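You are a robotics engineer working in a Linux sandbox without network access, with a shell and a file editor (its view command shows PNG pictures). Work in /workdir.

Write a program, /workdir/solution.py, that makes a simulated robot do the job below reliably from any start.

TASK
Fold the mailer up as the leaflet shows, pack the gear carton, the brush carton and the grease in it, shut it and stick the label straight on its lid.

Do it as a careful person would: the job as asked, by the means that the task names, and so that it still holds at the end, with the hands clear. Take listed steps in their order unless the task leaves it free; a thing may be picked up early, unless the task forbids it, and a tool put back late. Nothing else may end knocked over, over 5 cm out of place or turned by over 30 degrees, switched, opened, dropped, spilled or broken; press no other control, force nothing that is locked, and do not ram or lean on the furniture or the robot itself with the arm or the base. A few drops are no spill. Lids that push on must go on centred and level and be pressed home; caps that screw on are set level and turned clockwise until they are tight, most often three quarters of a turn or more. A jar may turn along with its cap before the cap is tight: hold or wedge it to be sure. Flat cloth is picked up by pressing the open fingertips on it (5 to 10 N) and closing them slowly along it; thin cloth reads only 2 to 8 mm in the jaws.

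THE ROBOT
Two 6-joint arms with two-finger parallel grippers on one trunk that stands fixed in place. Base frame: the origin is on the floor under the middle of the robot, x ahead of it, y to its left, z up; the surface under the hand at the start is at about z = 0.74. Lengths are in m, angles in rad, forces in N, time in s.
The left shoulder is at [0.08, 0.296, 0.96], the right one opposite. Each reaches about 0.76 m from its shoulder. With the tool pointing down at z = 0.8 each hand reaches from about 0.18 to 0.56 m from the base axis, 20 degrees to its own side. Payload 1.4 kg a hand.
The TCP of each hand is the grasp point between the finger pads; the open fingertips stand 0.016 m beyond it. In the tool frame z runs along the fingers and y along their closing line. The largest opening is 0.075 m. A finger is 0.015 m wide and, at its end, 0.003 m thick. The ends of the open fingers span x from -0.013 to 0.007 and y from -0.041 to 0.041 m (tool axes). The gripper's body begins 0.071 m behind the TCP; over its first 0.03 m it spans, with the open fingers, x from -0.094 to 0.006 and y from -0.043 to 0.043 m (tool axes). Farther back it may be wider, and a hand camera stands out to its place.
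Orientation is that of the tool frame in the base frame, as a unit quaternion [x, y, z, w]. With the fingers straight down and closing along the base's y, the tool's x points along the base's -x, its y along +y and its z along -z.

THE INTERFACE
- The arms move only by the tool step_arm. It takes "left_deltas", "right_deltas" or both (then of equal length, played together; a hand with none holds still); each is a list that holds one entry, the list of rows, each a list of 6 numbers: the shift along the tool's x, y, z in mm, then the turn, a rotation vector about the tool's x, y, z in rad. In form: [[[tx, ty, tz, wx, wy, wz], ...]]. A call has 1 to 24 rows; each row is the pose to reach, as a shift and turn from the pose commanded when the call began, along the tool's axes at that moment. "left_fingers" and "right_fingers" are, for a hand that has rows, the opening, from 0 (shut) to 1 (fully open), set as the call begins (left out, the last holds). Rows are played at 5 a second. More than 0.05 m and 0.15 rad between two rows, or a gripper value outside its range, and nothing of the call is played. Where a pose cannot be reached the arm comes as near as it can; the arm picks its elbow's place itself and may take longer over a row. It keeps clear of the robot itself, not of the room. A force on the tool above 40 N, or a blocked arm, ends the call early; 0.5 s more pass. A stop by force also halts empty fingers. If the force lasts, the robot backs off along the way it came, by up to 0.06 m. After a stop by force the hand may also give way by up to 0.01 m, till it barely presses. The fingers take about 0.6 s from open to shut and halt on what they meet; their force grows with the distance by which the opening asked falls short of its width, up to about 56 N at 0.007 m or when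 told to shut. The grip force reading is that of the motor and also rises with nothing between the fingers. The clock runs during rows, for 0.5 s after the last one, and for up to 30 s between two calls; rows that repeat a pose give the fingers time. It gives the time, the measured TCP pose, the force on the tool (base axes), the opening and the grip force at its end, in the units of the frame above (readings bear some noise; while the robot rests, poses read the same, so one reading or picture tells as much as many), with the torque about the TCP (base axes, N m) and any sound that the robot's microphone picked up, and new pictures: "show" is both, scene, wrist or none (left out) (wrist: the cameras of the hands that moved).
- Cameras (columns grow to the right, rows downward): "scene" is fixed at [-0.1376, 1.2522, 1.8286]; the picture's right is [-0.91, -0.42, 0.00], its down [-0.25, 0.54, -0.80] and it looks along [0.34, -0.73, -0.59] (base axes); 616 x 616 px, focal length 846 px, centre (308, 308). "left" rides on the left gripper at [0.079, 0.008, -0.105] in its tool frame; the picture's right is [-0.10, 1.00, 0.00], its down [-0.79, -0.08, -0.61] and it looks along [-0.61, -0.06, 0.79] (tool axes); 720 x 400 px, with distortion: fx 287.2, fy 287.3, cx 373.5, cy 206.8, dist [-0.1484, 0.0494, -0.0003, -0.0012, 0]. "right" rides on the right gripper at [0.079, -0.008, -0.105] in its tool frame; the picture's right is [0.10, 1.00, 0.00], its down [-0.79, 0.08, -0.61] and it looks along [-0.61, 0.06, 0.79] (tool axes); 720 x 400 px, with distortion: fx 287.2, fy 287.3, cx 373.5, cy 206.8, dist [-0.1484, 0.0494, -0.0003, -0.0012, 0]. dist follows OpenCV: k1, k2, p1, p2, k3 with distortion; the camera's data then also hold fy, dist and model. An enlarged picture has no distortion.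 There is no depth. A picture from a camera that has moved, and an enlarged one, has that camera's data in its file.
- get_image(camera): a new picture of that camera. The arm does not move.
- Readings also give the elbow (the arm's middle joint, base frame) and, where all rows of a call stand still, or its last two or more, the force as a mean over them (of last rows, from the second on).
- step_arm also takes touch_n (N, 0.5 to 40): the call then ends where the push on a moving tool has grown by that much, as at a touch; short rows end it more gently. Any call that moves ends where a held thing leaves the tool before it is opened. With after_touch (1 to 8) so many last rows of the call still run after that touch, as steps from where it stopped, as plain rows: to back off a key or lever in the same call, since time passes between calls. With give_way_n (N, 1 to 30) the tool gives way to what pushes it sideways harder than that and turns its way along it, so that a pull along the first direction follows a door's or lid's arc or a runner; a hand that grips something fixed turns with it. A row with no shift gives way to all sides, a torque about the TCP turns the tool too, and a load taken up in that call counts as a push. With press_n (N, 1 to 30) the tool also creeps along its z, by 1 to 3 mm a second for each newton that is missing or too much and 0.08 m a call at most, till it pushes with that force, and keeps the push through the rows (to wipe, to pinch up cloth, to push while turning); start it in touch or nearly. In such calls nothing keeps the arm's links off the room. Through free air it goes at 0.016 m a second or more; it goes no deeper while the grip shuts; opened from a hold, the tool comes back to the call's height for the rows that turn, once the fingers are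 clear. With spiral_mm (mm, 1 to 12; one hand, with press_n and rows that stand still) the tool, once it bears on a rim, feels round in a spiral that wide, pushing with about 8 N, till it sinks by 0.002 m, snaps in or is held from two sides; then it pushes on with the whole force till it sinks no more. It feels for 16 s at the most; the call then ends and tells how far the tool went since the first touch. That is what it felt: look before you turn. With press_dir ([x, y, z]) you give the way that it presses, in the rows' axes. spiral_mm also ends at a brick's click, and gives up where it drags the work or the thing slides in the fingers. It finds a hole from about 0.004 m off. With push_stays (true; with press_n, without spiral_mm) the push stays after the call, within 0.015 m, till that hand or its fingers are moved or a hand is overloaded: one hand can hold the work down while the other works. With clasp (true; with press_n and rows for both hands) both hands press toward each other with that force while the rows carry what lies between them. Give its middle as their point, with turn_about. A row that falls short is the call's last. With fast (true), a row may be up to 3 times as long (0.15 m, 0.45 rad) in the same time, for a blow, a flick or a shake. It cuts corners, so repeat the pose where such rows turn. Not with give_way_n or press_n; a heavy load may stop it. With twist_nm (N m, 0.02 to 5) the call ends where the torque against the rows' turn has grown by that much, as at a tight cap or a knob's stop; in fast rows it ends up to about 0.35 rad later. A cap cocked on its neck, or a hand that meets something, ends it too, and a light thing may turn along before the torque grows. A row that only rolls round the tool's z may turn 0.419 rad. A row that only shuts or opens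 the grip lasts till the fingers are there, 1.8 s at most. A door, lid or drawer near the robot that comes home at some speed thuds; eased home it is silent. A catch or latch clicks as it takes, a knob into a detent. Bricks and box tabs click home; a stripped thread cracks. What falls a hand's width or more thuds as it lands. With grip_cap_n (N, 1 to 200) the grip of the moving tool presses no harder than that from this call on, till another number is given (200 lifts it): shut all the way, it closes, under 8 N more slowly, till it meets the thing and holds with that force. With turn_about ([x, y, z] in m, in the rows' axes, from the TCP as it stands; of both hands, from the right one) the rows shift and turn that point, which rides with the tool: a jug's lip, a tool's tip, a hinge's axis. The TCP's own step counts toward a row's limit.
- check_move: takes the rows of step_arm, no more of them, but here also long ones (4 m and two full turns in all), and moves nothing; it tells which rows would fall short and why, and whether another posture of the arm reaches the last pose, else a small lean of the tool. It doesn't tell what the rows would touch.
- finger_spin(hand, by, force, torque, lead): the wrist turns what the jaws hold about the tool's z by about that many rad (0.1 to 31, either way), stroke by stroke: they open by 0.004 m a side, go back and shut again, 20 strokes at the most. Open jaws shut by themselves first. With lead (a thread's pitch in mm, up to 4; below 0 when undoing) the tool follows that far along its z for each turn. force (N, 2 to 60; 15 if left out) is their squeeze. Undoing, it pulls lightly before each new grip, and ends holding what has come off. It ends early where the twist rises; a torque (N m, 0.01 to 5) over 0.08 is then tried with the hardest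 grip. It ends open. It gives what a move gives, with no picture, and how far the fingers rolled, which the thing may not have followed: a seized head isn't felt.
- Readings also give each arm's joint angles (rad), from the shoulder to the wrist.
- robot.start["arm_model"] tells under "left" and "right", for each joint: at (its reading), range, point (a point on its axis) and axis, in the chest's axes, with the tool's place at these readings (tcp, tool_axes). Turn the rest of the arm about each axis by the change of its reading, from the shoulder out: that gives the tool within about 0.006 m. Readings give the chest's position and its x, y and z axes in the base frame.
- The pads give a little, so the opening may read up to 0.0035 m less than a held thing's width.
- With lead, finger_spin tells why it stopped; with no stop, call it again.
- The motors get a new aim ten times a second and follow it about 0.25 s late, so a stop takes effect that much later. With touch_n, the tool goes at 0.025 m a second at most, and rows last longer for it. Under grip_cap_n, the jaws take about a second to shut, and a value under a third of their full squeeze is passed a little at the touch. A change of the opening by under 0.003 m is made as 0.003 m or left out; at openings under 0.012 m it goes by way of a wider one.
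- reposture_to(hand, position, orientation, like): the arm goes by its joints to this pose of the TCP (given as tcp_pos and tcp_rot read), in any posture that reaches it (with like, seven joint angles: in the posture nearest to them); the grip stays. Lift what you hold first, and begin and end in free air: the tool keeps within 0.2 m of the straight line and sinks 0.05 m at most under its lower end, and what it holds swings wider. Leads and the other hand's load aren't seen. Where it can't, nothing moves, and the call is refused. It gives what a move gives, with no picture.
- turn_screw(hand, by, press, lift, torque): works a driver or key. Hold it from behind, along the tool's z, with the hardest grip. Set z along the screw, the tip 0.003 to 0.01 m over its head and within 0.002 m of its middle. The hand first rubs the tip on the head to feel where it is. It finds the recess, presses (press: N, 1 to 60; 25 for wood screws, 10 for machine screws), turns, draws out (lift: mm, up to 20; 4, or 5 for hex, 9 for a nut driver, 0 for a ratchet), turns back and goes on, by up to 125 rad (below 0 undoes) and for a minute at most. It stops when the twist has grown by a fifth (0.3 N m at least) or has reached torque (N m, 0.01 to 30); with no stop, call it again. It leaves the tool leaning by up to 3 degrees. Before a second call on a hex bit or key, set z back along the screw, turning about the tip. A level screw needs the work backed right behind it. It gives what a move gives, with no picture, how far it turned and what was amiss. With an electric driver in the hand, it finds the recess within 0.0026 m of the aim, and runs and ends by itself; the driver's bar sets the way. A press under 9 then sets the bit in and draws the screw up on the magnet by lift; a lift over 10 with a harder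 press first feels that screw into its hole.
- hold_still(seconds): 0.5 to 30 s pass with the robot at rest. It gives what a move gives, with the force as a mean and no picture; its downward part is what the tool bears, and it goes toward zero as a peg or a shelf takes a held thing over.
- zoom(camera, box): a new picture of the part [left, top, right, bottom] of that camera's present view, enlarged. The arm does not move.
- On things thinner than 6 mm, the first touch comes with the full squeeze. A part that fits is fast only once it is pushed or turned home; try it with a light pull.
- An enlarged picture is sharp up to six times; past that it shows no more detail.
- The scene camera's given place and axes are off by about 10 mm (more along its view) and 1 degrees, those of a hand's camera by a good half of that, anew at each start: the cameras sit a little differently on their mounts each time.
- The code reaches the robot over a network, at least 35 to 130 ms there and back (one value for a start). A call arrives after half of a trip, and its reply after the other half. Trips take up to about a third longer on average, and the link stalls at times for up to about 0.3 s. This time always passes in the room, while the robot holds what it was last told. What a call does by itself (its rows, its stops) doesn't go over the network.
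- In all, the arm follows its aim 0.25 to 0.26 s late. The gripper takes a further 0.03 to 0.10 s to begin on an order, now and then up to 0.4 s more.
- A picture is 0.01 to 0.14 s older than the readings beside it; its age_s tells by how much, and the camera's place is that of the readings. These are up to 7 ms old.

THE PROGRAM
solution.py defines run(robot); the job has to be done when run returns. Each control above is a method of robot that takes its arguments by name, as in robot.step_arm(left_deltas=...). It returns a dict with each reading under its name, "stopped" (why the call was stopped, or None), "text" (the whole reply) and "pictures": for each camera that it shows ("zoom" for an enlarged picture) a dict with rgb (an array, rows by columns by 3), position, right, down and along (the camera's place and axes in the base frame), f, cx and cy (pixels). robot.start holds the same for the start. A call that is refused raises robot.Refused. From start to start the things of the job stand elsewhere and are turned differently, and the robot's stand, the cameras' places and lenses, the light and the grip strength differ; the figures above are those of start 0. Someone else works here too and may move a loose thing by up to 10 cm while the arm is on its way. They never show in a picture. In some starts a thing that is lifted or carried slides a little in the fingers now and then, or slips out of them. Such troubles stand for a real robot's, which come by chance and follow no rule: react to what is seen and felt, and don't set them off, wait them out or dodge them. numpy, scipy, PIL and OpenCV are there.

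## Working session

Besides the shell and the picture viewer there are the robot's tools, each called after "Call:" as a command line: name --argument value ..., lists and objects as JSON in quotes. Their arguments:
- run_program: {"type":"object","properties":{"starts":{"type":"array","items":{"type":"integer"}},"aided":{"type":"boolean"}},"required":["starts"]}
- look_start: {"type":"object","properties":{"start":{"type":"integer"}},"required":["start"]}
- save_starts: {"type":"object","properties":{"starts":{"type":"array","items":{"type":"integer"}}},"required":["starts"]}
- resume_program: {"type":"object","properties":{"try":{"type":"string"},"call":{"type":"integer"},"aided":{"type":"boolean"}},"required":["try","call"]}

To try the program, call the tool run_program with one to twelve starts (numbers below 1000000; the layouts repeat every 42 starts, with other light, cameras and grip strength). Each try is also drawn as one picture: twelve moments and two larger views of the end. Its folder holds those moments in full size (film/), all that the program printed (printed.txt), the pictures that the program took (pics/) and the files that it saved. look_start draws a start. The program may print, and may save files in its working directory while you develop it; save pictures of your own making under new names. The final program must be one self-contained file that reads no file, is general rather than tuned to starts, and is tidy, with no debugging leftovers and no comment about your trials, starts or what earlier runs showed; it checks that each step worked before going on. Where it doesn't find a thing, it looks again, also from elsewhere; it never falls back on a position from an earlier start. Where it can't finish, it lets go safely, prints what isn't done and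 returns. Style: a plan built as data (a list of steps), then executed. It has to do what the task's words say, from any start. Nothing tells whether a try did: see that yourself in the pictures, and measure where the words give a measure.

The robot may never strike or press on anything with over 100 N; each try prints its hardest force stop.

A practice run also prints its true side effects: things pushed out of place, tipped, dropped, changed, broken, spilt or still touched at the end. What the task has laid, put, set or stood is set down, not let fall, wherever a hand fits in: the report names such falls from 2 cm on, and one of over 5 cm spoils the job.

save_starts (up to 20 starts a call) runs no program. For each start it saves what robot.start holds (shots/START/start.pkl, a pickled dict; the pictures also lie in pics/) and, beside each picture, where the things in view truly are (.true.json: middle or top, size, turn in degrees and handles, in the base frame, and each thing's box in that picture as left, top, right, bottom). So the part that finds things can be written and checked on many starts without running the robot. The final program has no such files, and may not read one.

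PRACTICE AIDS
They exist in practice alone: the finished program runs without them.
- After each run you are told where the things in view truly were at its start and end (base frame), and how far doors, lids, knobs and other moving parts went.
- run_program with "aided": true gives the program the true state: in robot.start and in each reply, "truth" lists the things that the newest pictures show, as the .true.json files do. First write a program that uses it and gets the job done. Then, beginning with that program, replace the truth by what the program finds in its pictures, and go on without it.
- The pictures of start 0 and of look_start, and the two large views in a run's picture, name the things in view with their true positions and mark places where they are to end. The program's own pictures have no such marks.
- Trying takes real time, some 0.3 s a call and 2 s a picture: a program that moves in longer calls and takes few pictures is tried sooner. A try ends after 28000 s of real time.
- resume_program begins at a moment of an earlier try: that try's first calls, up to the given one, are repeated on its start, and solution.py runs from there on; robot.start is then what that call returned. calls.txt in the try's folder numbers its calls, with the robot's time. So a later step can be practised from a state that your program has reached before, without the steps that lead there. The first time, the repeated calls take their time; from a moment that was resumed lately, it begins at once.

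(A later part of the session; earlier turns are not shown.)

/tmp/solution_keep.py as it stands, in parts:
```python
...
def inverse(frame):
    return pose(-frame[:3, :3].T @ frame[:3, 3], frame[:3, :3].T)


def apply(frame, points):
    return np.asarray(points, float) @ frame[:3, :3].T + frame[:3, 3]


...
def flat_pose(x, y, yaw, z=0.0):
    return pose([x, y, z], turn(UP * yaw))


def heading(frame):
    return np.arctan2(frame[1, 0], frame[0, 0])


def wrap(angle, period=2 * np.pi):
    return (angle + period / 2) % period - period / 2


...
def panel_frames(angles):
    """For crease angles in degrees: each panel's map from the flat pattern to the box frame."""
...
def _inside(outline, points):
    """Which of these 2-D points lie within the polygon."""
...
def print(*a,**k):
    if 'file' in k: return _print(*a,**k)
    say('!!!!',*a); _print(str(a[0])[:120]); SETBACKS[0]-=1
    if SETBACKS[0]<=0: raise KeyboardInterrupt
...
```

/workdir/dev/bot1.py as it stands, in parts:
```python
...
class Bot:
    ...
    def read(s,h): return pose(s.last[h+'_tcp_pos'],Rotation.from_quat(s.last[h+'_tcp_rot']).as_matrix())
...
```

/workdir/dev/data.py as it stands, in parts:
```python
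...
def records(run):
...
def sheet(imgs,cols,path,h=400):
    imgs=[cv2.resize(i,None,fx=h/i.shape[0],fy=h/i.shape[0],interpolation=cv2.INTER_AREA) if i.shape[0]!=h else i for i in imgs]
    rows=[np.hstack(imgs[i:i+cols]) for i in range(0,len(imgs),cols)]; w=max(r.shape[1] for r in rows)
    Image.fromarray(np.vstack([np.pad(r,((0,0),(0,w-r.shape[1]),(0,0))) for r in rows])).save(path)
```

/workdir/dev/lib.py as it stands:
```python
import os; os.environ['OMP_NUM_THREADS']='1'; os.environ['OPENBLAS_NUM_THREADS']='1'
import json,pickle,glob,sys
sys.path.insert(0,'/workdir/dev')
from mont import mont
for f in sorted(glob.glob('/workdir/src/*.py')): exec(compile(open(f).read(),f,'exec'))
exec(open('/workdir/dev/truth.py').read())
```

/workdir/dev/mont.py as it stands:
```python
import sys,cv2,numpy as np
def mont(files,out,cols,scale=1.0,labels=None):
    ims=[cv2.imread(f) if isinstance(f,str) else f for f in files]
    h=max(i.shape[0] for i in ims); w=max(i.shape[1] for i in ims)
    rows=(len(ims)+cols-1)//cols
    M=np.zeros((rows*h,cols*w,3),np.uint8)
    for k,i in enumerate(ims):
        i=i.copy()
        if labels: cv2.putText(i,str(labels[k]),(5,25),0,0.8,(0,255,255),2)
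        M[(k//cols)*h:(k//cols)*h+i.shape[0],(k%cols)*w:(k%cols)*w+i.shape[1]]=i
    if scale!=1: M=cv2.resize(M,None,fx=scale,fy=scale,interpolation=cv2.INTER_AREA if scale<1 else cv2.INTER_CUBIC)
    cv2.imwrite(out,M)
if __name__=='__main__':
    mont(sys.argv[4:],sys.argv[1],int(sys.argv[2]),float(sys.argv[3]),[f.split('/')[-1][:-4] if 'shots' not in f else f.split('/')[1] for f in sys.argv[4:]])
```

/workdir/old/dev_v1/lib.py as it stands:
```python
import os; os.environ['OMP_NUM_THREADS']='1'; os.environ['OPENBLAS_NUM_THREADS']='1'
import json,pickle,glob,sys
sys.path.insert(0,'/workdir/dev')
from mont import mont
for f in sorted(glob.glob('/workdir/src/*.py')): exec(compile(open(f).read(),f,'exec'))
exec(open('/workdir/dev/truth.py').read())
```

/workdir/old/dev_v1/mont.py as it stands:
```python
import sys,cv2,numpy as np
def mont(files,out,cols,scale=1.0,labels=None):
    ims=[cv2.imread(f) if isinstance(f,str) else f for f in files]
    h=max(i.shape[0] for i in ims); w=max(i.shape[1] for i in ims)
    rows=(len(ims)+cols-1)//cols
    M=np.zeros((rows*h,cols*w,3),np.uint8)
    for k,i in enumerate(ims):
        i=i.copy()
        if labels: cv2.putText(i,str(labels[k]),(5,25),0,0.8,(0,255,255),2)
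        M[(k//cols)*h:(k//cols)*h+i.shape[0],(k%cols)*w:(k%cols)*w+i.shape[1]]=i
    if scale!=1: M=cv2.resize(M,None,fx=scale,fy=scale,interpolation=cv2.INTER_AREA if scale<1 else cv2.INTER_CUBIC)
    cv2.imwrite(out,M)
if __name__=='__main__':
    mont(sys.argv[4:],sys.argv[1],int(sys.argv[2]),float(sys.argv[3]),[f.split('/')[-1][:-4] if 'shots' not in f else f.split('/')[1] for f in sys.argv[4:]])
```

```bash
cd /workdir; sed -n '/^## raise the back/,$p' runs/070_start4/log.txt | cut -c1-170 | head -60; echo ......; sed -n '/^## raise the back/,/^## turn/p' runs/070_start6/log.txt | cut -c1-170 | head -64
```

```text
## raise the back wall | call 156 t 349 pics 46 cpu 63 real 834
  take L-1 Pin 156
     . 157 R [23 26 11] m[1 3 3] F[0 -0 1] w44.0  box[-0.2 -0.6 -0.1]
     . 158 R [25 28 85] m[-1 1 2] F[-0 0 0] w44.0  box[-0.2 -0.6 -0.1]
   measure [160, 161] [397 -7 9] moved[0.7 -0.6 -0.1] 0.2s sc 151 ag 0.92 err[1.0 0.1 -0.1] 
     . 162 R [189 6 13] m[1 -0 -0] F[-0 0 -0] w35.9  box[-0.9 -0.1 0.1]
     . 163 R [190 5 5] m[-0 0 -0] F[-0 0 -0] w35.9  box[-0.9 -0.1 0.1]
     . 164 R [190 2 2] m[-0 4 2] F[-0 -0 -4] w35.9  box[-0.9 -0.1 0.1]
     . 165 R [190 2 2] m[0 4 3] F[0 -0 -9] w35.9  box[-0.9 -0.1 0.1]
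     . 166 R [190 2 1] m[0 4 3] F[0 -0 -13] w35.9  box[-0.9 -0.1 0.1]
  do back_moves  L-1 Pin try 0 166
     . 168 L [-62 235 49] m[-1 1 -2] F[-1 -1 0] w0.0  box[-0.9 0.1 0.0]
     . 169 L [-60 188 132] m[-3 3 -2] F[-0 -1 0] w0.0 ro=2 lid=4 box[0.1 -0.2 -0.2] tilt 4
     . 170 L [-62 142 162] m[-2 5 0] F[-1 -1 1] w0.0 ro=-0 lid=-1 box[-0.9 -0.0 -0.2]
     . 171 L [-36 35 182] m[0 9 3] F[-0 0 1] w0.0 back=22 box[-0.9 -0.0 0.0]
     . 172 L [-54 13 31] m[4 15 6] F[-0 0 0] w0.0  box[-0.9 -0.0 0.1]
     . 173 L [-66 -14 3] m[16 33 24] F[-0 -2 -4] w0.0  box[-0.9 -0.0 0.1]
     . 175 L [-71 121 140] m[2 1 -1] F[0 0 -0] w0.0  box[-0.9 -0.4 0.3]
     . 176 L [-131 121 156] m[1 1 3] F[-0 0 1] w0.0  box[-1.0 -0.1 0.1]
   measure [179, 180, 181] [396 -5 9] moved[-1.4 -0.6 0.1] 0.6s sc 184 ag 0.90 err[-0.5 -0.3 -0.1] back=22(22)
  do back_moves  L-1 Pin try 1 181
     . 184 L [-62 240 29] m[-1 -1 -1] F[0 0 -0] w0.0  box[0.6 0.3 0.2]
     . 185 L [-60 201 113] m[-2 3 -0] F[-1 -1 1] w0.0 ro=2 lid=2 back=39 box[0.6 0.3 0.2] tilt 2
     . 186 L [-62 166 150] m[-3 1 -0] F[-0 -1 1] w0.0 lid=5 box[1.5 0.5 -0.3] tilt 4
     . 187 L [-35 36 183] m[-1 8 1] F[-0 -0 0] w0.0 ro=-0 back=22 lid=-0 box[0.5 0.3 0.1]
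     . 188 L [-55 13 32] m[5 15 5] F[-0 -0 0] w0.0  box[0.5 0.4 -0.0]
     . 189 L [-65 -7 3] m[15 23 21] F[0 -3 -5] w0.0  box[0.5 0.4 -0.0]
     . 191 L [-69 115 141] m[1 -0 -0] F[0 0 -0] w0.0  box[0.6 0.3 0.2]
     . 192 L [-130 113 158] m[1 2 2] F[-0 0 1] w0.0  box[0.5 0.5 0.0]
   measure [194, 195, 196] [397 -5 10] moved[0.0 0.3 0.1] 0.8s sc 211 ag 0.90 err[-0.5 -0.3 0.1] back=22(22)
  do back_moves  L-1 Pin try 2 196
     . 198 L [-63 239 28] m[0 0 0] F[0 0 0] w0.0  box[0.6 -0.1 0.0]
     . 199 L [-60 199 117] m[-3 4 -3] F[-1 -1 0] w0.0 ro=2 lid=2 back=39 box[0.6 -0.1 0.0] tilt 3
     . 200 L [-63 164 153] m[-2 3 -3] F[-1 -2 1] w0.0 ro=-0 lid=-0 box[0.5 0.3 -0.4]
     . 201 L [-34 35 182] m[-2 9 2] F[-1 -0 1] w0.0 back=23 box[0.5 0.0 -0.1]
     . 202 L [-55 13 32] m[5 15 5] F[-0 -0 1] w0.0  box[0.4 -0.1 0.1]
     . 203 L [-63 -1 2] m[13 16 18] F[0 -3 -7] w0.0  box[0.4 -0.1 0.1]
     . 206 L [-69 108 144] m[-0 -1 -1] F[0 0 -0] w0.0  box[0.6 -0.1 0.0]
     . 207 L [-128 105 162] m[-1 2 1] F[-1 -0 1] w0.0  box[0.5 0.2 -0.1]
   measure [209, 210, 211] [397 -6 9] moved[0.8 0.0 -0.2] 0.7s sc 235 ag 0.93 err[0.5 0.0 -0.3] back=25(24)
!!!! Setback at 'raise the back wall': the card doesn't stay as it should
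  let go 211
     . 212 R [192 5 12] m[-1 0 1] F[-0 -0 1] w35.9  box[-0.5 -0.0 0.3]
     . 213 R [193 5 83] m[-2 1 1] F[-0 -0 1] w35.9  box[-0.4 -0.1 0.3]
   measure [215, 216] [396 -6 9] moved[-0.4 -0.3 0.1] 0.6s sc 230 ag 0.95 err[-0.0 -0.1 -0.2] back=24(24)
  take L-1 Pin 216
   measure [218, 219] [397 -6 9] moved[0.5 0.3 -0.0] 0.1s sc 158 ag 0.94 err[0.4 0.1 -0.3] 
     . 220 R [189 5 14] m[1 1 -2] F[0 0 -1] w35.9  box[-0.5 -0.1 0.3]
     . 221 R [189 6 5] m[1 0 -1] F[0 -0 -0] w35.9  box[-0.5 -0.1 0.3]
     . 222 R [189 3 2] m[1 2 2] F[0 0 -4] w35.9  box[-0.5 -0.1 0.3]
     . 223 R [189 3 2] m[1 3 3] F[0 -0 -9] w35.9  box[-0.5 -0.1 0.3]
     . 224 R [189 3 2] m[1 3 3] F[0 -0 -14] w35.9  box[-0.5 -0.1 0.3]
  do back_moves  L-1 Pin try 0 224
     . 226 L [-62 239 34] m[-1 -1 1] F[-0 -0 0] w0.0  box[-0.3 -0.1 0.2]
     . 227 L [-59 197 120] m[-4 3 -3] F[-1 -1 1] w0.0 ro=2 lid=3 box[-0.4 0.2 -0.3] tilt 3
     . 228 L [-62 161 152] m[-2 3 -1] F[-0 -1 1] w0.0 lid=6 box[0.6 0.1 -0.3] tilt 4
     . 229 L [-35 37 184] m[-1 8 0] F[-0 -0 0] w0.0 ro=-0 lid=-1 box[-0.4 -0.4 0.2]
     . 230 L [-54 13 31] m[4 15 6] F[-0 0 0] w0.0  box[-0.5 -0.4 0.2]
     . 231 L [-66 -15 3] m[16 34 24] F[-0 -2 -3] w0.0  box[-0.5 -0.3 0.3]
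     . 233 L [-70 124 137] m[0 0 0] F[-0 -0 0] w0.0  box[-0.3 -0.6 0.4]
......
## raise the back wall | call 163 t 386 pics 50 cpu 71 real 894
  take L-1 Pin 163
     . 166 L [-26 29 13] m[1 -1 2] F[-0 -0 1] w43.7  box[-0.1 -0.1 0.1]
     . 167 L [-24 29 85] m[-0 -1 1] F[-0 -0 1] w43.7  box[-0.1 -0.1 0.1]
   measure [169, 170] [370 -40 17] moved[0.5 -0.3 0.0] 0.2s sc 133 ag 0.94 err[0.6 -0.1 -0.0] 
     . 171 R [188 5 13] m[2 0 -0] F[0 0 -0] w36.0  box[-0.6 0.1 0.0]
     . 172 R [188 6 4] m[2 0 0] F[0 0 0] w36.0  box[-0.6 0.1 0.0]
     . 173 R [189 5 4] m[1 0 1] F[0 -0 -4] w36.0  box[-0.6 0.1 0.0]
     . 174 R [188 6 4] m[2 0 1] F[0 0 -10] w36.0  box[-0.6 0.1 0.0]
     . 175 R [189 5 3] m[1 1 2] F[0 -0 -14] w36.0  box[-0.6 0.1 0.0]
  do back_moves  L-1 Pin try 0 175
     . 177 L [-63 235 49] m[0 0 -1] F[0 0 -0] w0.0  box[-0.5 0.2 -0.1]
     . 178 L [-61 188 132] m[-2 2 -3] F[1 -0 0] w0.0 ro=2 lid=3 box[-0.3 0.2 -0.1] tilt 3
     . 179 L [-63 146 162] m[-1 1 -0] F[0 -1 0] w0.0 lid=6 box[-0.3 0.2 -0.1] tilt 4
     . 180 L [-36 37 183] m[-0 7 1] F[-1 -0 1] w0.0 ro=-0 back=22 lid=-1 box[-0.6 0.3 -0.2]
     . 181 L [-58 15 31] m[8 13 6] F[-0 -0 0] w0.0  box[-0.6 0.1 0.0]
     . 182 L [-73 -14 3] m[23 33 24] F[-0 -2 -3] w0.0  box[-0.5 0.0 -0.0]
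     . 184 L [-71 122 138] m[1 -0 0] F[0 -0 0] w0.0  box[-0.5 0.2 -0.1]
     . 185 L [-130 123 158] m[0 -0 1] F[-0 -0 0] w0.0  box[-0.3 0.2 -0.1]
   measure [187, 188, 189] [370 -40 17] moved[-0.1 -0.5 -0.0] 0.6s sc 210 ag 0.93 err[0.4 -0.8 0.3] back=23(22)
  do back_moves  L-1 Pin try 1 189
     . 191 L [-63 238 29] m[0 0 -1] F[0 -0 -0] w0.0  box[-0.5 0.7 -0.1]
     . 192 L [-60 200 114] m[-2 4 -1] F[-0 -0 1] w0.0 ro=2 lid=2 back=40 box[-0.5 0.7 -0.1] tilt 2
     . 193 L [-63 165 150] m[-2 2 -0] F[-0 -1 1] w0.0 lid=5 box[-0.2 0.7 -0.1] tilt 3
     . 194 L [-36 36 184] m[-0 8 1] F[-0 0 0] w0.0 ro=-0 back=22 lid=-1 box[-0.5 0.8 -0.2]
     . 195 L [-59 16 31] m[9 12 6] F[0 -0 0] w0.0  box[-0.5 0.6 0.0]
     . 196 L [-71 -5 2] m[21 22 21] F[0 -3 -5] w0.0  box[-0.5 0.6 0.0]
     . 198 L [-70 116 140] m[1 -0 0] F[0 -0 -0] w0.0  box[-0.5 0.7 -0.1]
     . 199 L [-129 116 158] m[1 -0 2] F[0 0 0] w0.0  box[-0.2 0.7 -0.1]
   measure [201, 202, 203] [369 -40 17] moved[0.0 -0.3 -0.0] 0.8s sc 176 ag 0.91 err[0.6 -1.1 0.1] back=23(22)
  do back_moves  L-1 Pin try 2 203
     . 205 L [-63 238 30] m[0 0 -1] F[0 0 -0] w0.0  box[-0.5 1.0 -0.1]
     . 206 L [-60 200 116] m[-3 3 -2] F[0 -0 0] w0.0 ro=2 lid=2 back=40 box[-0.5 1.0 -0.1] tilt 3
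     . 207 L [-61 165 152] m[-3 1 -2] F[-1 -1 0] w0.0 lid=5 box[-0.3 1.0 -0.0] tilt 4
     . 208 L [-36 37 184] m[-0 7 1] F[0 -0 0] w0.0 ro=-0 back=22 lid=-1 box[-0.7 0.5 0.1]
     . 209 L [-58 15 31] m[8 13 7] F[-0 -0 0] w0.0  box[-0.6 0.5 0.1]
     . 210 L [-69 1 2] m[19 14 17] F[1 -3 -8] w0.0  box[-0.7 0.3 0.1]
     . 213 L [-70 108 144] m[1 0 -1] F[0 -0 -0] w0.0  box[-0.5 0.1 0.4]
     . 214 L [-129 108 162] m[1 -0 1] F[-0 -0 0] w0.0  box[-0.6 0.1 -0.0]
   measure [216, 217, 218] [370 -39 17] moved[-0.7 0.9 0.2] 0.7s sc 225 ag 0.94 err[-0.2 0.5 0.1] back=23(22)
!!!! Setback at 'raise the back wall': the card doesn't stay as it should
  let go 218
     . 219 R [189 4 11] m[2 1 2] F[0 -0 1] w36.0  box[0.2 -0.5 -0.1]
     . 220 R [190 5 85] m[0 -0 -1] F[0 0 -1] w36.0  box[0.2 -0.5 -0.1]
   measure [222, 223] [370 -40 17] moved[0.3 -0.4 -0.1] 0.6s sc 190 ag 0.92 err[0.4 0.2 0.0] back=23(23)
  take L-1 Pin 223
   measure [225, 226] [370 -40 17] moved[-0.3 -0.0 0.1] 0.2s sc 139 ag 0.93 err[-0.2 0.1 0.1] 
     . 227 R [190 5 12] m[0 0 0] F[0 -0 0] w36.0  box[0.2 -0.1 -0.1]
     . 228 R [189 4 4] m[1 1 0] F[0 -0 0] w36.0  box[0.2 -0.1 -0.1]
     . 229 R [190 5 4] m[0 1 1] F[-0 -0 -4] w36.0  box[0.2 -0.1 -0.1]
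     . 230 R [190 4 3] m[0 1 1] F[-0 -0 -9] w36.0  box[0.2 -0.1 -0.1]
     . 231 R [190 5 3] m[0 1 2] F[-0 -0 -14] w36.0  box[0.2 -0.1 -0.1]
  do back_moves  L-1 Pin try 0 231
     . 233 L [-63 239 31] m[-0 -0 -1] F[0 0 -0] w0.0  box[0.1 -0.4 0.2]
     . 234 L [-61 200 116] m[-2 3 -2] F[-0 -0 0] w0.0 ro=2 lid=2 box[0.1 -0.4 -0.2] tilt 2
     . 235 L [-62 164 151] m[-2 1 -1] F[-0 -1 0] w0.0 lid=5 box[0.1 -0.4 -0.2] tilt 3
     . 236 L [-38 43 184] m[2 2 0] F[0 -1 0] w0.0 lid=8 back=91 box[0.1 -0.4 0.2] tilt 2
     . 237 L [-51 14 47] m[1 14 -10] F[1 -1 -5] w0.0 ro=-0 lbe=-2 back=136 lid=4 rbe=-2 box[0.1 -0.2 -0.0]
     . 238 L [-50 7 38] m[0 12 -11] F[0 -6 -15] w0.0 back=143 lbe=-12 lid=6 rbe=-12 box[0.2 -0.3 0.0]
     . 240 L [-71 125 137] m[1 -1 0] F[1 0 -0] w0.0 lid=1 box[0.1 -0.4 -0.2]
     . 241 L [-130 125 156] m[1 -1 2] F[0 -0 0] w0.0  box[0.1 -0.4 -0.2]
   measure [243, 244, 245] [370 -40 17] moved[0.5 -0.4 0.0] 1.6s sc 224 ag 0.88 err[0.4 0.1 0.2] back=86(149)
## turn in the right ears | call 245 t 565 pics 68 cpu 83 real 1163
```

```bash
cd /workdir; sed -n '/^## lift the front/,$p' runs/070_start7/log.txt | cut -c1-170 | head -90
```

```text
## lift the front wall | call 65 t 139 pics 28 cpu 12 real 163
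   route 59.2s from [412 -138 100]
        lift the front wall            L+1 Bridge [292 -98 -162] 24 ['L+1 Bridge 14']
        lift the back wall             R+1 Bridge [352 2 -35] 25 ['R-1 Bridge 18']
        raise the front wall           L-1 Pin [352 2 -35] 39 
        raise the back wall            R+1 Pin [352 2 -35] 38 
        turn in the right ears         R+1 WallPinch [392 -18 -20] 21 ['R+1 WallPinch 3']
        turn in the left ears          L-1 WallPinch [432 -118 10] 22 ['L-1 WallPinch 6']
        roll and lock the left wall    L-1 WallPinch [432 -118 10] 23 
        roll and lock the right wall   R+1 WallPinch [412 -18 33] 21 ['R+1 WallPinch 6']
        pack the three items           L-1 - [412 -18 33] 25 
        turn in the lid's right wing   R+1 TuckPinch [372 22 10] 52 ['L-1 WallPinch 4']
        turn in the lid's left wing    L-1 TuckPinch [372 22 10] 22 
        lower the lid                  L-1 - [372 22 10] 44 
        tuck the flap in               L-1 Backstop [372 22 10] 27 
        press the lid home             L-1 - [372 22 10] 54 
        stick the label on             R+1 - [372 22 10] 22 
  take L+1 Bridge 65
   measure [67, 68] [412 -137 100] moved[0.3 1.0 -0.1] 0.1s sc 205 ag 0.99 err[0.5 1.3 -0.0] 
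     . 69 R [91 1 13] m[1 -1 -0] F[0 -0 -0] w48.3  box[-0.5 -1.3 0.0]
     . 70 R [91 0 8] m[0 -0 -0] F[0 0 -0] w48.3  box[-0.5 -1.3 0.0]
   felt [0.7 0.1 0.0] 73
     . 74 R [91 1 3] m[1 -1 2] F[-0 -0 -4] w34.2  box[-1.6 0.0 0.4]
     . 75 R [90 2 4] m[2 -2 -0] F[1 -0 -1] w33.8  box[-1.6 0.0 0.4]
  carry to [292 -98 -162] 75
   !! 77 stopped in row 3 (right hand): the held thing left the tool; the commanded pose is now the
!!!! Setback at 'lift the front wall': stopped in row 3 (right hand): the held thing left the tool; the commanded pose is now the measured one
  let go 77
     . 78 R [93 -3 6] m[-1 3 -2] F[1 0 -1] w50.2  box[34.8 -45.5 -15.0]
     . 79 R [91 -1 74] m[1 1 -1] F[1 -0 -1] w50.2  box[34.8 -45.5 -15.0]
   measure [81, 82] [331 -128 137] moved[35.8 -46.1 -15.1] 4.4s sc 245 ag 0.98 err[1.2 -0.4 -0.1] front=1(1)
   route 30.8s from [331 -128 137]
        lift the front wall            L+1 Bridge [291 -48 -156] 23 ['L+1 Bridge 10']
        lift the back wall             R+1 Bridge [351 -8 -36] 22 ['R-1 Bridge 17']
        raise the front wall           L-1 Pin [351 -8 -36] 40 
  take L+1 Bridge 83
   measure [85, 86] [331 -128 137] moved[-0.0 0.0 -0.1] 0.1s sc 170 ag 0.99 err[1.2 -0.4 -0.2] 
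     . 87 R [91 1 13] m[1 -1 0] F[0 -0 -0] w48.3  box[-1.2 0.3 0.2]
     . 88 R [91 1 8] m[1 -1 0] F[0 -0 -0] w48.3  box[-1.2 0.3 0.2]
   felt [0.5 0.5 0.0] 91
     . 92 R [90 1 3] m[2 -1 2] F[-1 -0 -4] w34.2  box[-2.0 0.5 0.2]
     . 93 R [90 1 3] m[1 -1 0] F[1 -0 -1] w34.2  box[-2.0 0.2 0.2]
  carry to [291 -48 -156] 93
   !! 94 stopped in row 10 (right hand): the held thing left the tool; the commanded pose is now th
!!!! Setback at 'lift the front wall': stopped in row 10 (right hand): the held thing left the tool; the commanded pose is now the measured one
  let go 94
     . 95 R [92 -1 5] m[0 1 -2] F[2 -0 -2] w50.5  box[48.0 -50.0 -17.5]
     . 96 R [91 -2 74] m[1 2 0] F[0 0 0] w50.5  box[48.0 -50.0 -17.5]
   measure [98, 99] [340 -117 140] moved[48.3 -50.7 -17.5] 5.5s sc 253 ag 0.97 err[0.5 -0.6 0.0] front=1(1)
   route 30.7s from [340 -117 140]
        lift the front wall            L+1 Bridge [300 -77 -160] 23 ['L+1 Bridge 9']
        lift the back wall             R+1 Bridge [360 3 -32] 22 ['R-1 Bridge 18']
        raise the front wall           L-1 Pin [360 3 -32] 41 
  take L+1 Bridge 100
   measure [102, 103] [340 -117 140] moved[0.2 0.2 -0.1] 0.1s sc 175 ag 1.00 err[0.6 -0.5 -0.1] 
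     . 104 R [91 1 13] m[1 -1 0] F[-0 -0 -0] w47.9  box[-0.6 0.5 0.1]
     . 105 R [91 1 8] m[1 -1 -0] F[0 -0 -0] w47.9  box[-0.6 0.5 0.1]
   felt [1.4 1.7 0.0] 110
     . 111 R [90 1 3] m[2 -1 2] F[-0 -0 -4] w33.8  box[-2.9 0.6 0.1]
     . 112 R [90 1 4] m[1 -1 -0] F[1 -0 -1] w33.8  box[-1.9 0.4 0.5]
  carry to [300 -77 -160] 112
   !! 113 stopped in row 10 (right hand): the held thing left the tool; the commanded pose is now th
!!!! Setback at 'lift the front wall': stopped in row 10 (right hand): the held thing left the tool; the commanded pose is now the measured one
  let go 113
     . 114 R [92 -0 5] m[-1 0 -2] F[1 -0 -2] w50.2  box[40.1 -44.8 -15.5]
     . 115 R [92 1 74] m[0 -1 -0] F[0 -0 -0] w50.2  box[40.1 -44.8 -15.5]
   measure [117, 118] [341 -130 146] moved[40.0 -45.8 -15.3] 4.0s sc 264 ag 0.98 err[0.3 -1.0 0.2] front=1(0)
   route 29.0s from [341 -130 146]
        lift the front wall            L+1 Bridge [281 -90 -161] 26 ['L+1 Bridge 8']
        lift the back wall             R+1 Bridge [361 10 -34] 24 ['R-1 Bridge 18']
        raise the front wall           L-1 Pin [361 10 -34] 37 
  take L+1 Bridge 119
   measure [121, 122] [341 -128 146] moved[1.1 1.1 0.1] 0.2s sc 167 ag 0.99 err[1.2 0.2 0.3] 
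     . 123 R [92 2 13] m[0 -2 0] F[-0 -0 0] w47.5  box[-1.2 -0.2 -0.3]
     . 124 R [92 1 8] m[-0 -1 1] F[-0 -0 0] w47.5  box[-1.2 -0.2 -0.3]
   felt [0.4 0.6 0.0] 127
     . 128 R [90 2 3] m[2 -2 2] F[-0 -0 -4] w34.2  box[-2.1 1.2 0.4]
     . 129 R [91 2 3] m[1 -2 0] F[0 -0 -1] w34.2  box[-2.0 1.0 0.5]
  carry to [281 -90 -161] 129
   !! 130 stopped in row 21 (right hand): the held thing left the tool; the commanded pose is now th
!!!! Setback at 'lift the front wall': stopped in row 21 (right hand): the held thing left the tool; the commanded pose is now the measured one
!!!! Stopped because stopped in row 21 (right hand): the held thing left the tool; the commanded pose is now the measured one. Not done: lift the front wall, lift the bac
  let go 130
     . 131 R [93 -3 6] m[-1 3 -2] F[0 0 -1] w49.8  box[31.2 -88.4 -15.7]
     . 132 R [91 -2 74] m[1 2 -0] F[1 -0 -1] w49.8  box[31.2 -88.4 -15.7]
## end call 134 t 372 pics 45 cpu 181 real 919
```

```bash
cd /workdir; ls runs/070_start7 runs/070_start7/film runs/070_start7/pics | head -80; head -12 runs/070_start7/log.txt | cut -c1-200; grep -h "^edge" runs/070_start*/log.txt
```

```text
runs/070_start7:
calls.txt
ck_65.pkl
film
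film.png
log.txt
pics
printed.txt
records.pkl
solution.py

runs/070_start7/film:
00_0s.png
01_9s.png
02_30s.png
03_52s.png
04_73s.png
05_98s.png
06_126s.png
07_174s.png
08_200s.png
09_255s.png
10_312s.png
11_372s.png

runs/070_start7/pics:
000_left.json
000_left.png
000_right.json
000_right.png
000_scene.json
000_scene.png
005_scene.json
005_scene.png
006_zoom.json
006_zoom.png
007_scene.json
007_scene.png
011_left.json
011_left.png
015_left.json
015_left.png
018_left.json
018_left.png
020_left.json
020_left.png
023_left.json
023_left.png
025_left.json
025_left.png
028_left.json
028_left.png
030_left.json
030_left.png
033_left.json
033_left.png
035_left.json
035_left.png
038_left.json
038_left.png
040_left.json
040_left.png
047_right.json
047_right.png
051_right.json
051_right.png
054_right.json
054_right.png
058_right.json
058_right.png
060_right.json
060_right.png
063_right.json
063_right.png
065_right.json
065_right.png
068_right.json
068_right.png
070_right.json
070_right.png
   notice gear carton 65 [445 277 104] 
   notice brush carton 65 [352 228 -174] 
   notice grease 65 [568 113 119] 
   notice label 65 [302 -405 -22] 
gauge [-5.1 1.9 -0.1]
edge 0.188 leaflet [728 -84 88] [0.15 0.44 0.3 ] pinch Pinch(cast=Cast(worker='right', side=1), slope=50, skew=-30)
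## lift the front wall | call 65 t 139 pics 28 cpu 12 real 163
   route 59.2s from [412 -138 100]
        lift the front wall            L+1 Bridge [292 -98 -162] 24 ['L+1 Bridge 14']
        lift the back wall             R+1 Bridge [352 2 -35] 25 ['R-1 Bridge 18']
        raise the front wall           L-1 Pin [352 2 -35] 39 
        raise the back wall            R+1 Pin [352 2 -35] 38 
edge 0.242 leaflet [752 23 90] [0.15 0.44 0.3 ] pinch Pinch(cast=Cast(worker='right', side=-1), slope=40, skew=0)
edge 0.248 leaflet [797 -62 87] [0.15 0.44 0.3 ] pinch Pinch(cast=Cast(worker='right', side=-1), slope=40, skew=0)
edge 0.296 leaflet [827 52 88] [0.15 0.44 0.3 ] pinch Pinch(cast=Cast(worker='right', side=1), slope=40, skew=0)
edge 0.332 leaflet [872 80 88] [0.15 0.44 0.3 ] pinch Pinch(cast=Cast(worker='right', side=1), slope=40, skew=0)
edge 0.194 leaflet [728 -7 88] [0.15 0.44 0.3 ] pinch Pinch(cast=Cast(worker='right', side=-1), slope=40, skew=-30)
edge 0.197 leaflet [746 -125 89] [0.15 0.35 0.3 ] pinch Pinch(cast=Cast(worker='right', side=-1), slope=40, skew=0)
edge 0.293 leaflet [823 -45 84] [0.15 0.44 0.3 ] pinch Pinch(cast=Cast(worker='right', side=1), slope=40, skew=0)
edge 0.236 leaflet [767 -103 85] [0.15 0.44 0.3 ] pinch Pinch(cast=Cast(worker='right', side=-1), slope=40, skew=-15)
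edge 0.197 leaflet [748 16 90] [0.15 0.44 0.3 ] pinch Pinch(cast=Cast(worker='right', side=1), slope=40, skew=0)
edge 0.188 leaflet [728 -84 88] [0.15 0.44 0.3 ] pinch Pinch(cast=Cast(worker='right', side=1), slope=50, skew=-30)
edge 0.197 leaflet [737 -50 90] [0.15 0.44 0.3 ] pinch Pinch(cast=Cast(worker='right', side=1), slope=40, skew=0)
edge 0.29 leaflet [811 -32 86] [0.15 0.45 0.3 ] pinch Pinch(cast=Cast(worker='right', side=1), slope=40, skew=0)
```

```bash
cd /workdir; python3 - <<'E'
exec(open('dev/data.py').read())
R=records('070_start7')
ims=[np.array(Image.open(v['file']).convert('RGB')) for r in R[1:3] for v in r['views']]
ims+=[np.array(Image.open('runs/070_start7/film/'+f).convert('RGB')) for f in ('06_126s.png','11_372s.png')]
sheet(ims,3,'/tmp/a.png',h=420)
E
```

```text
(no output)
```

View /tmp/a.png

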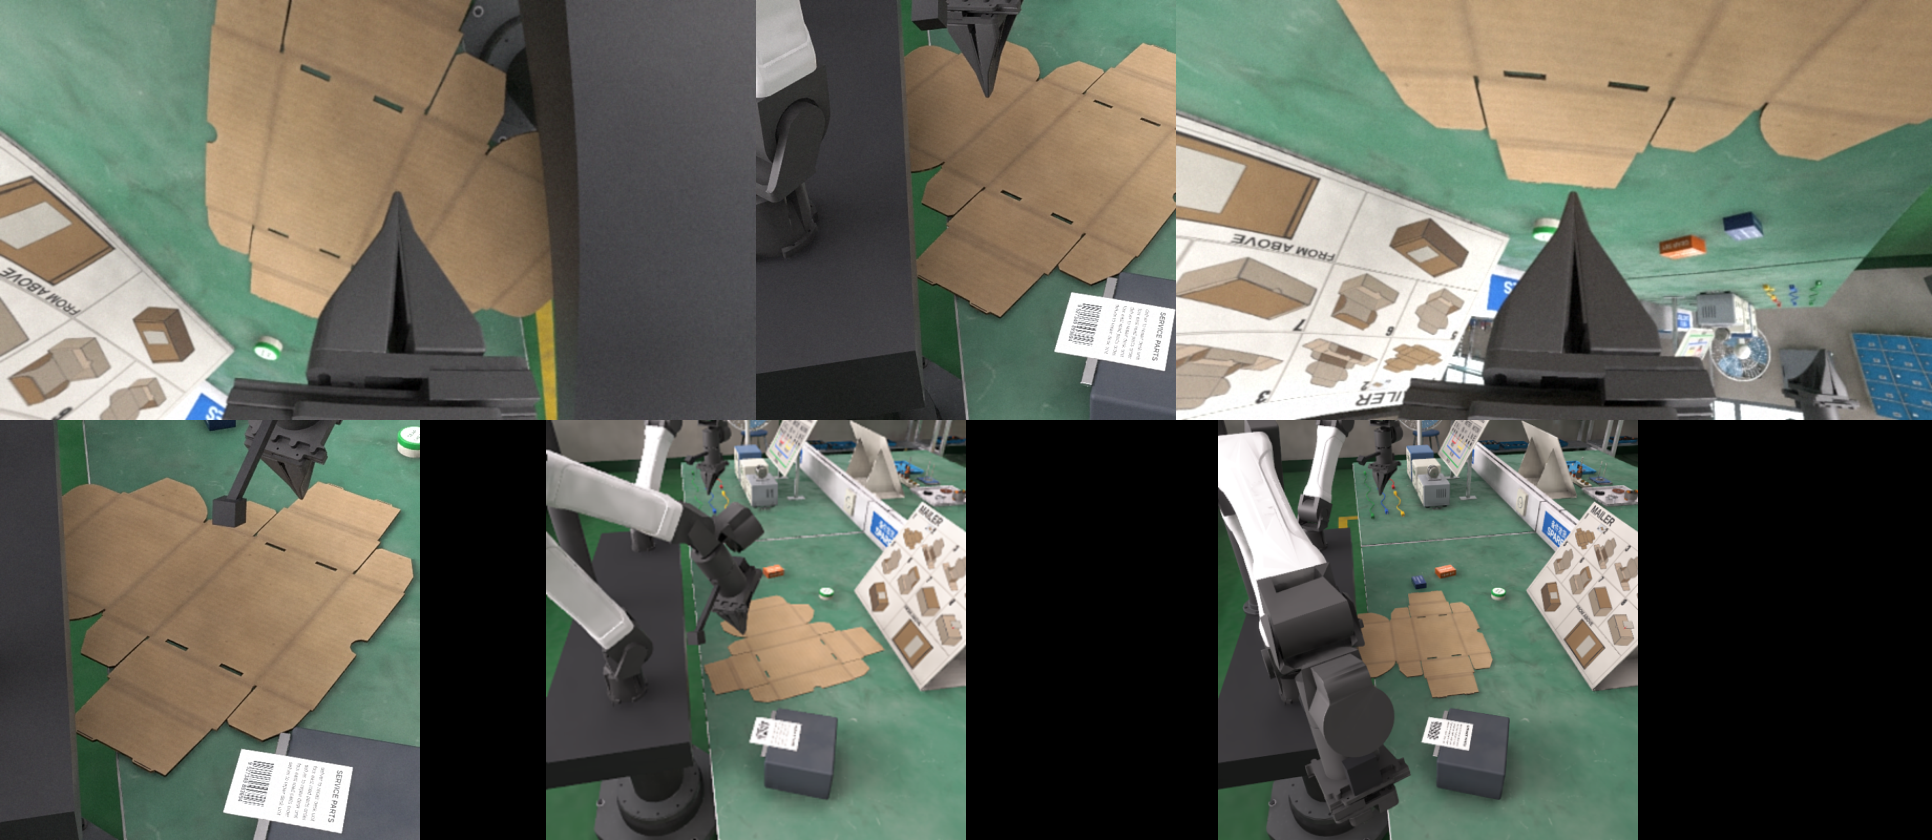

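```bash
cd /workdir; cat dev/lib.py; python3 - <<'E'
exec(open('dev/data.py').read())
def P(x,y,a): return flat_pose(x*MM,y*MM,a*DEG-np.pi/2,0.74)
B=[P(331,-128,137),P(340,-117,140),P(341,-130,146),P(281,-90,-161)@flat_pose(.0312,-.0884,-15.7*DEG)]
for b in B:
    p=apply(b,RIM_POINTS)[:,:2]
    print(np.round(b[:2,3],3),wrap(heading(b)+np.pi/2)/DEG,[ (round(np.linalg.norm(p-c,axis=1).min(),3),p[np.linalg.norm(p-c,axis=1).argmin()].round(3).tolist()) for c in ([0,0],[-.03,0],[.03,0])], p[:,0].min().round(3))
E
grep -A16 "route" runs/070_start7/log.txt | head -5; grep -n "130\|113 \|94 " runs/070_start7/calls.txt | head; python3 - <<'E'
from PIL import Image
im=Image.open('/workdir/runs/070_start7/film/11_372s.png'); print(im.size)
E
```

```text
import os; os.environ['OMP_NUM_THREADS']='1'; os.environ['OPENBLAS_NUM_THREADS']='1'
import json,pickle,glob,sys
sys.path.insert(0,'/workdir/dev')
from mont import mont
for f in sorted(glob.glob('/workdir/src/*.py')): exec(compile(open(f).read(),f,'exec'))
exec(open('/workdir/dev/truth.py').read())
[ 0.33 -0.13] 137.00000000000003 [(np.float64(0.086), [0.086, 0.002]), (np.float64(0.116), [0.086, 0.006]), (np.float64(0.056), [0.086, 0.002])] 0.086
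[ 0.34 -0.12] 140.0 [(np.float64(0.088), [0.088, 0.004]), (np.float64(0.118), [0.088, 0.004]), (np.float64(0.058), [0.088, 0.004])] 0.088
[ 0.34 -0.13] 145.99999999999997 [(np.float64(0.084), [0.079, -0.027]), (np.float64(0.113), [0.079, -0.027]), (np.float64(0.056), [0.081, -0.023])] 0.078
[ 0.35 -0.03] -176.7 [(np.float64(0.077), [0.076, 0.005]), (np.float64(0.106), [0.076, 0.005]), (np.float64(0.047), [0.077, 0.001])] 0.076
   route 59.2s from [412 -138 100]
        lift the front wall            L+1 Bridge [292 -98 -162] 24 ['L+1 Bridge 14']
        lift the back wall             R+1 Bridge [352 2 -35] 25 ['R-1 Bridge 18']
        raise the front wall           L-1 Pin [352 2 -35] 39 
        raise the back wall            R+1 Pin [352 2 -35] 38 
94:94 248.4 s step_arm
113:113 305.5 s step_arm
130:130 361.8 s step_arm
(640, 400)
```

View /workdir/runs/070_start7/film.png

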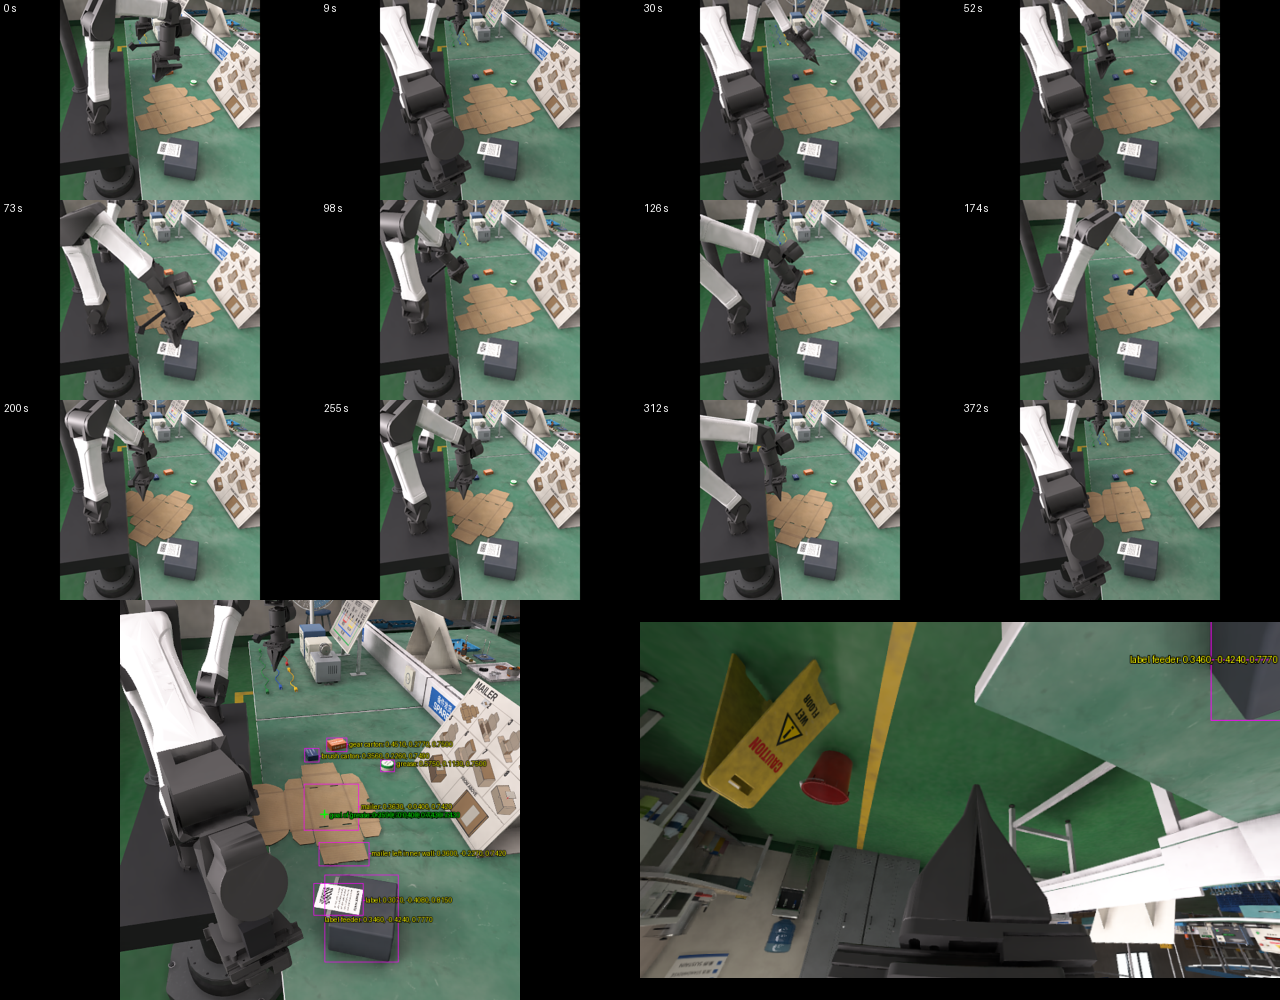

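```bash
cd /workdir; python3 - <<'E'
exec(open('dev/lib.py').read())
for ys in ((240,240),(240,226)):
  print(ys)
  for back in (27,35,45,55,62,70,80,90):
    y=np.interp(back,(27,60),ys)
    A={'back':back,'lid':9}
    (tip,push),=arc(A,'back',("tuck",(36,y),(77,y),BACK_STANCES),back,back,1.2)
    fr=panel_frames(A)['tuck']; P=apply(inverse(fr)@tip,SHUT_FINGERS)/MM
    ins=_inside(PANELS['tuck'][3],P[:,:2]); k=np.where(ins,P[:,2],-99).argmax()
    fw=panel_frames(A)['right wing']; Q=apply(inverse(fw)@tip,SHUT_FINGERS)/MM; iw=_inside(PANELS['right wing'][3],Q[:,:2])
    print(back,'tip',apply(inverse(fr),tip[:3,3]).round(4)/MM,'contact',P[k].round(1),'up',SHUT_FINGERS[k]/MM,'wing',Q[iw,2].max() if iw.any() else None)
E
```

```text
(240, 240)
27 tip [ 62.9 240.  -21.1] contact [ 77.  240.4  -1.4] up [  7.5    5.12 -22.5 ] wing None
35 tip [ 62.9 240.  -20.8] contact [ 76.8 244.3  -1.4] up [  7.5    5.12 -22.5 ] wing None
45 tip [ 62.9 240.  -19.4] contact [ 76.4 248.9  -1.4] up [  7.5    5.12 -22.5 ] wing None
55 tip [ 64.3 240.  -16.5] contact [ 76.4 252.   -1.4] up [  7.4    4.95 -21.  ] wing None
62 tip [ 64.3 240.  -14.7] contact [ 76.1 254.3  -1.4] up [  7.4    4.95 -21.  ] wing None
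70 tip [ 64.3 240.  -12.5] contact [ 76.5 257.8  -1.4] up [  7.5    5.12 -22.5 ] wing None
80 tip [ 64.3 240.   -8.8] contact [ 75.8 260.   -1.4] up [  7.5    5.12 -22.5 ] wing None
90 tip [ 36.  240.   -7.7] contact [ 36.6 241.4  -1.4] up [ 6.   2.5 -0. ] wing None
(240, 226)
27 tip [ 62.9 240.  -21.1] contact [ 77.  240.4  -1.4] up [  7.5    5.12 -22.5 ] wing None
35 tip [ 62.9 236.6 -20.8] contact [ 76.8 240.9  -1.4] up [  7.5    5.12 -22.5 ] wing None
45 tip [ 62.9 232.4 -19.4] contact [ 76.4 241.2  -1.4] up [  7.5    5.12 -22.5 ] wing None
55 tip [ 64.3 228.1 -16.5] contact [ 76.4 240.1  -1.4] up [  7.4    4.95 -21.  ] wing None
62 tip [ 64.3 226.  -15.2] contact [ 77.  241.4  -1.4] up [  7.5    5.12 -22.5 ] wing None
70 tip [ 64.3 226.  -12.5] contact [ 76.5 243.8  -1.4] up [  7.5    5.12 -22.5 ] wing None
80 tip [ 65.7 226.   -8.7] contact [ 76.4 244.7  -1.4] up [  7.4    4.95 -21.  ] wing None
90 tip [ 36.  226.   -7.7] contact [ 36.6 227.4  -1.4] up [ 6.   2.5 -0. ] wing None
```

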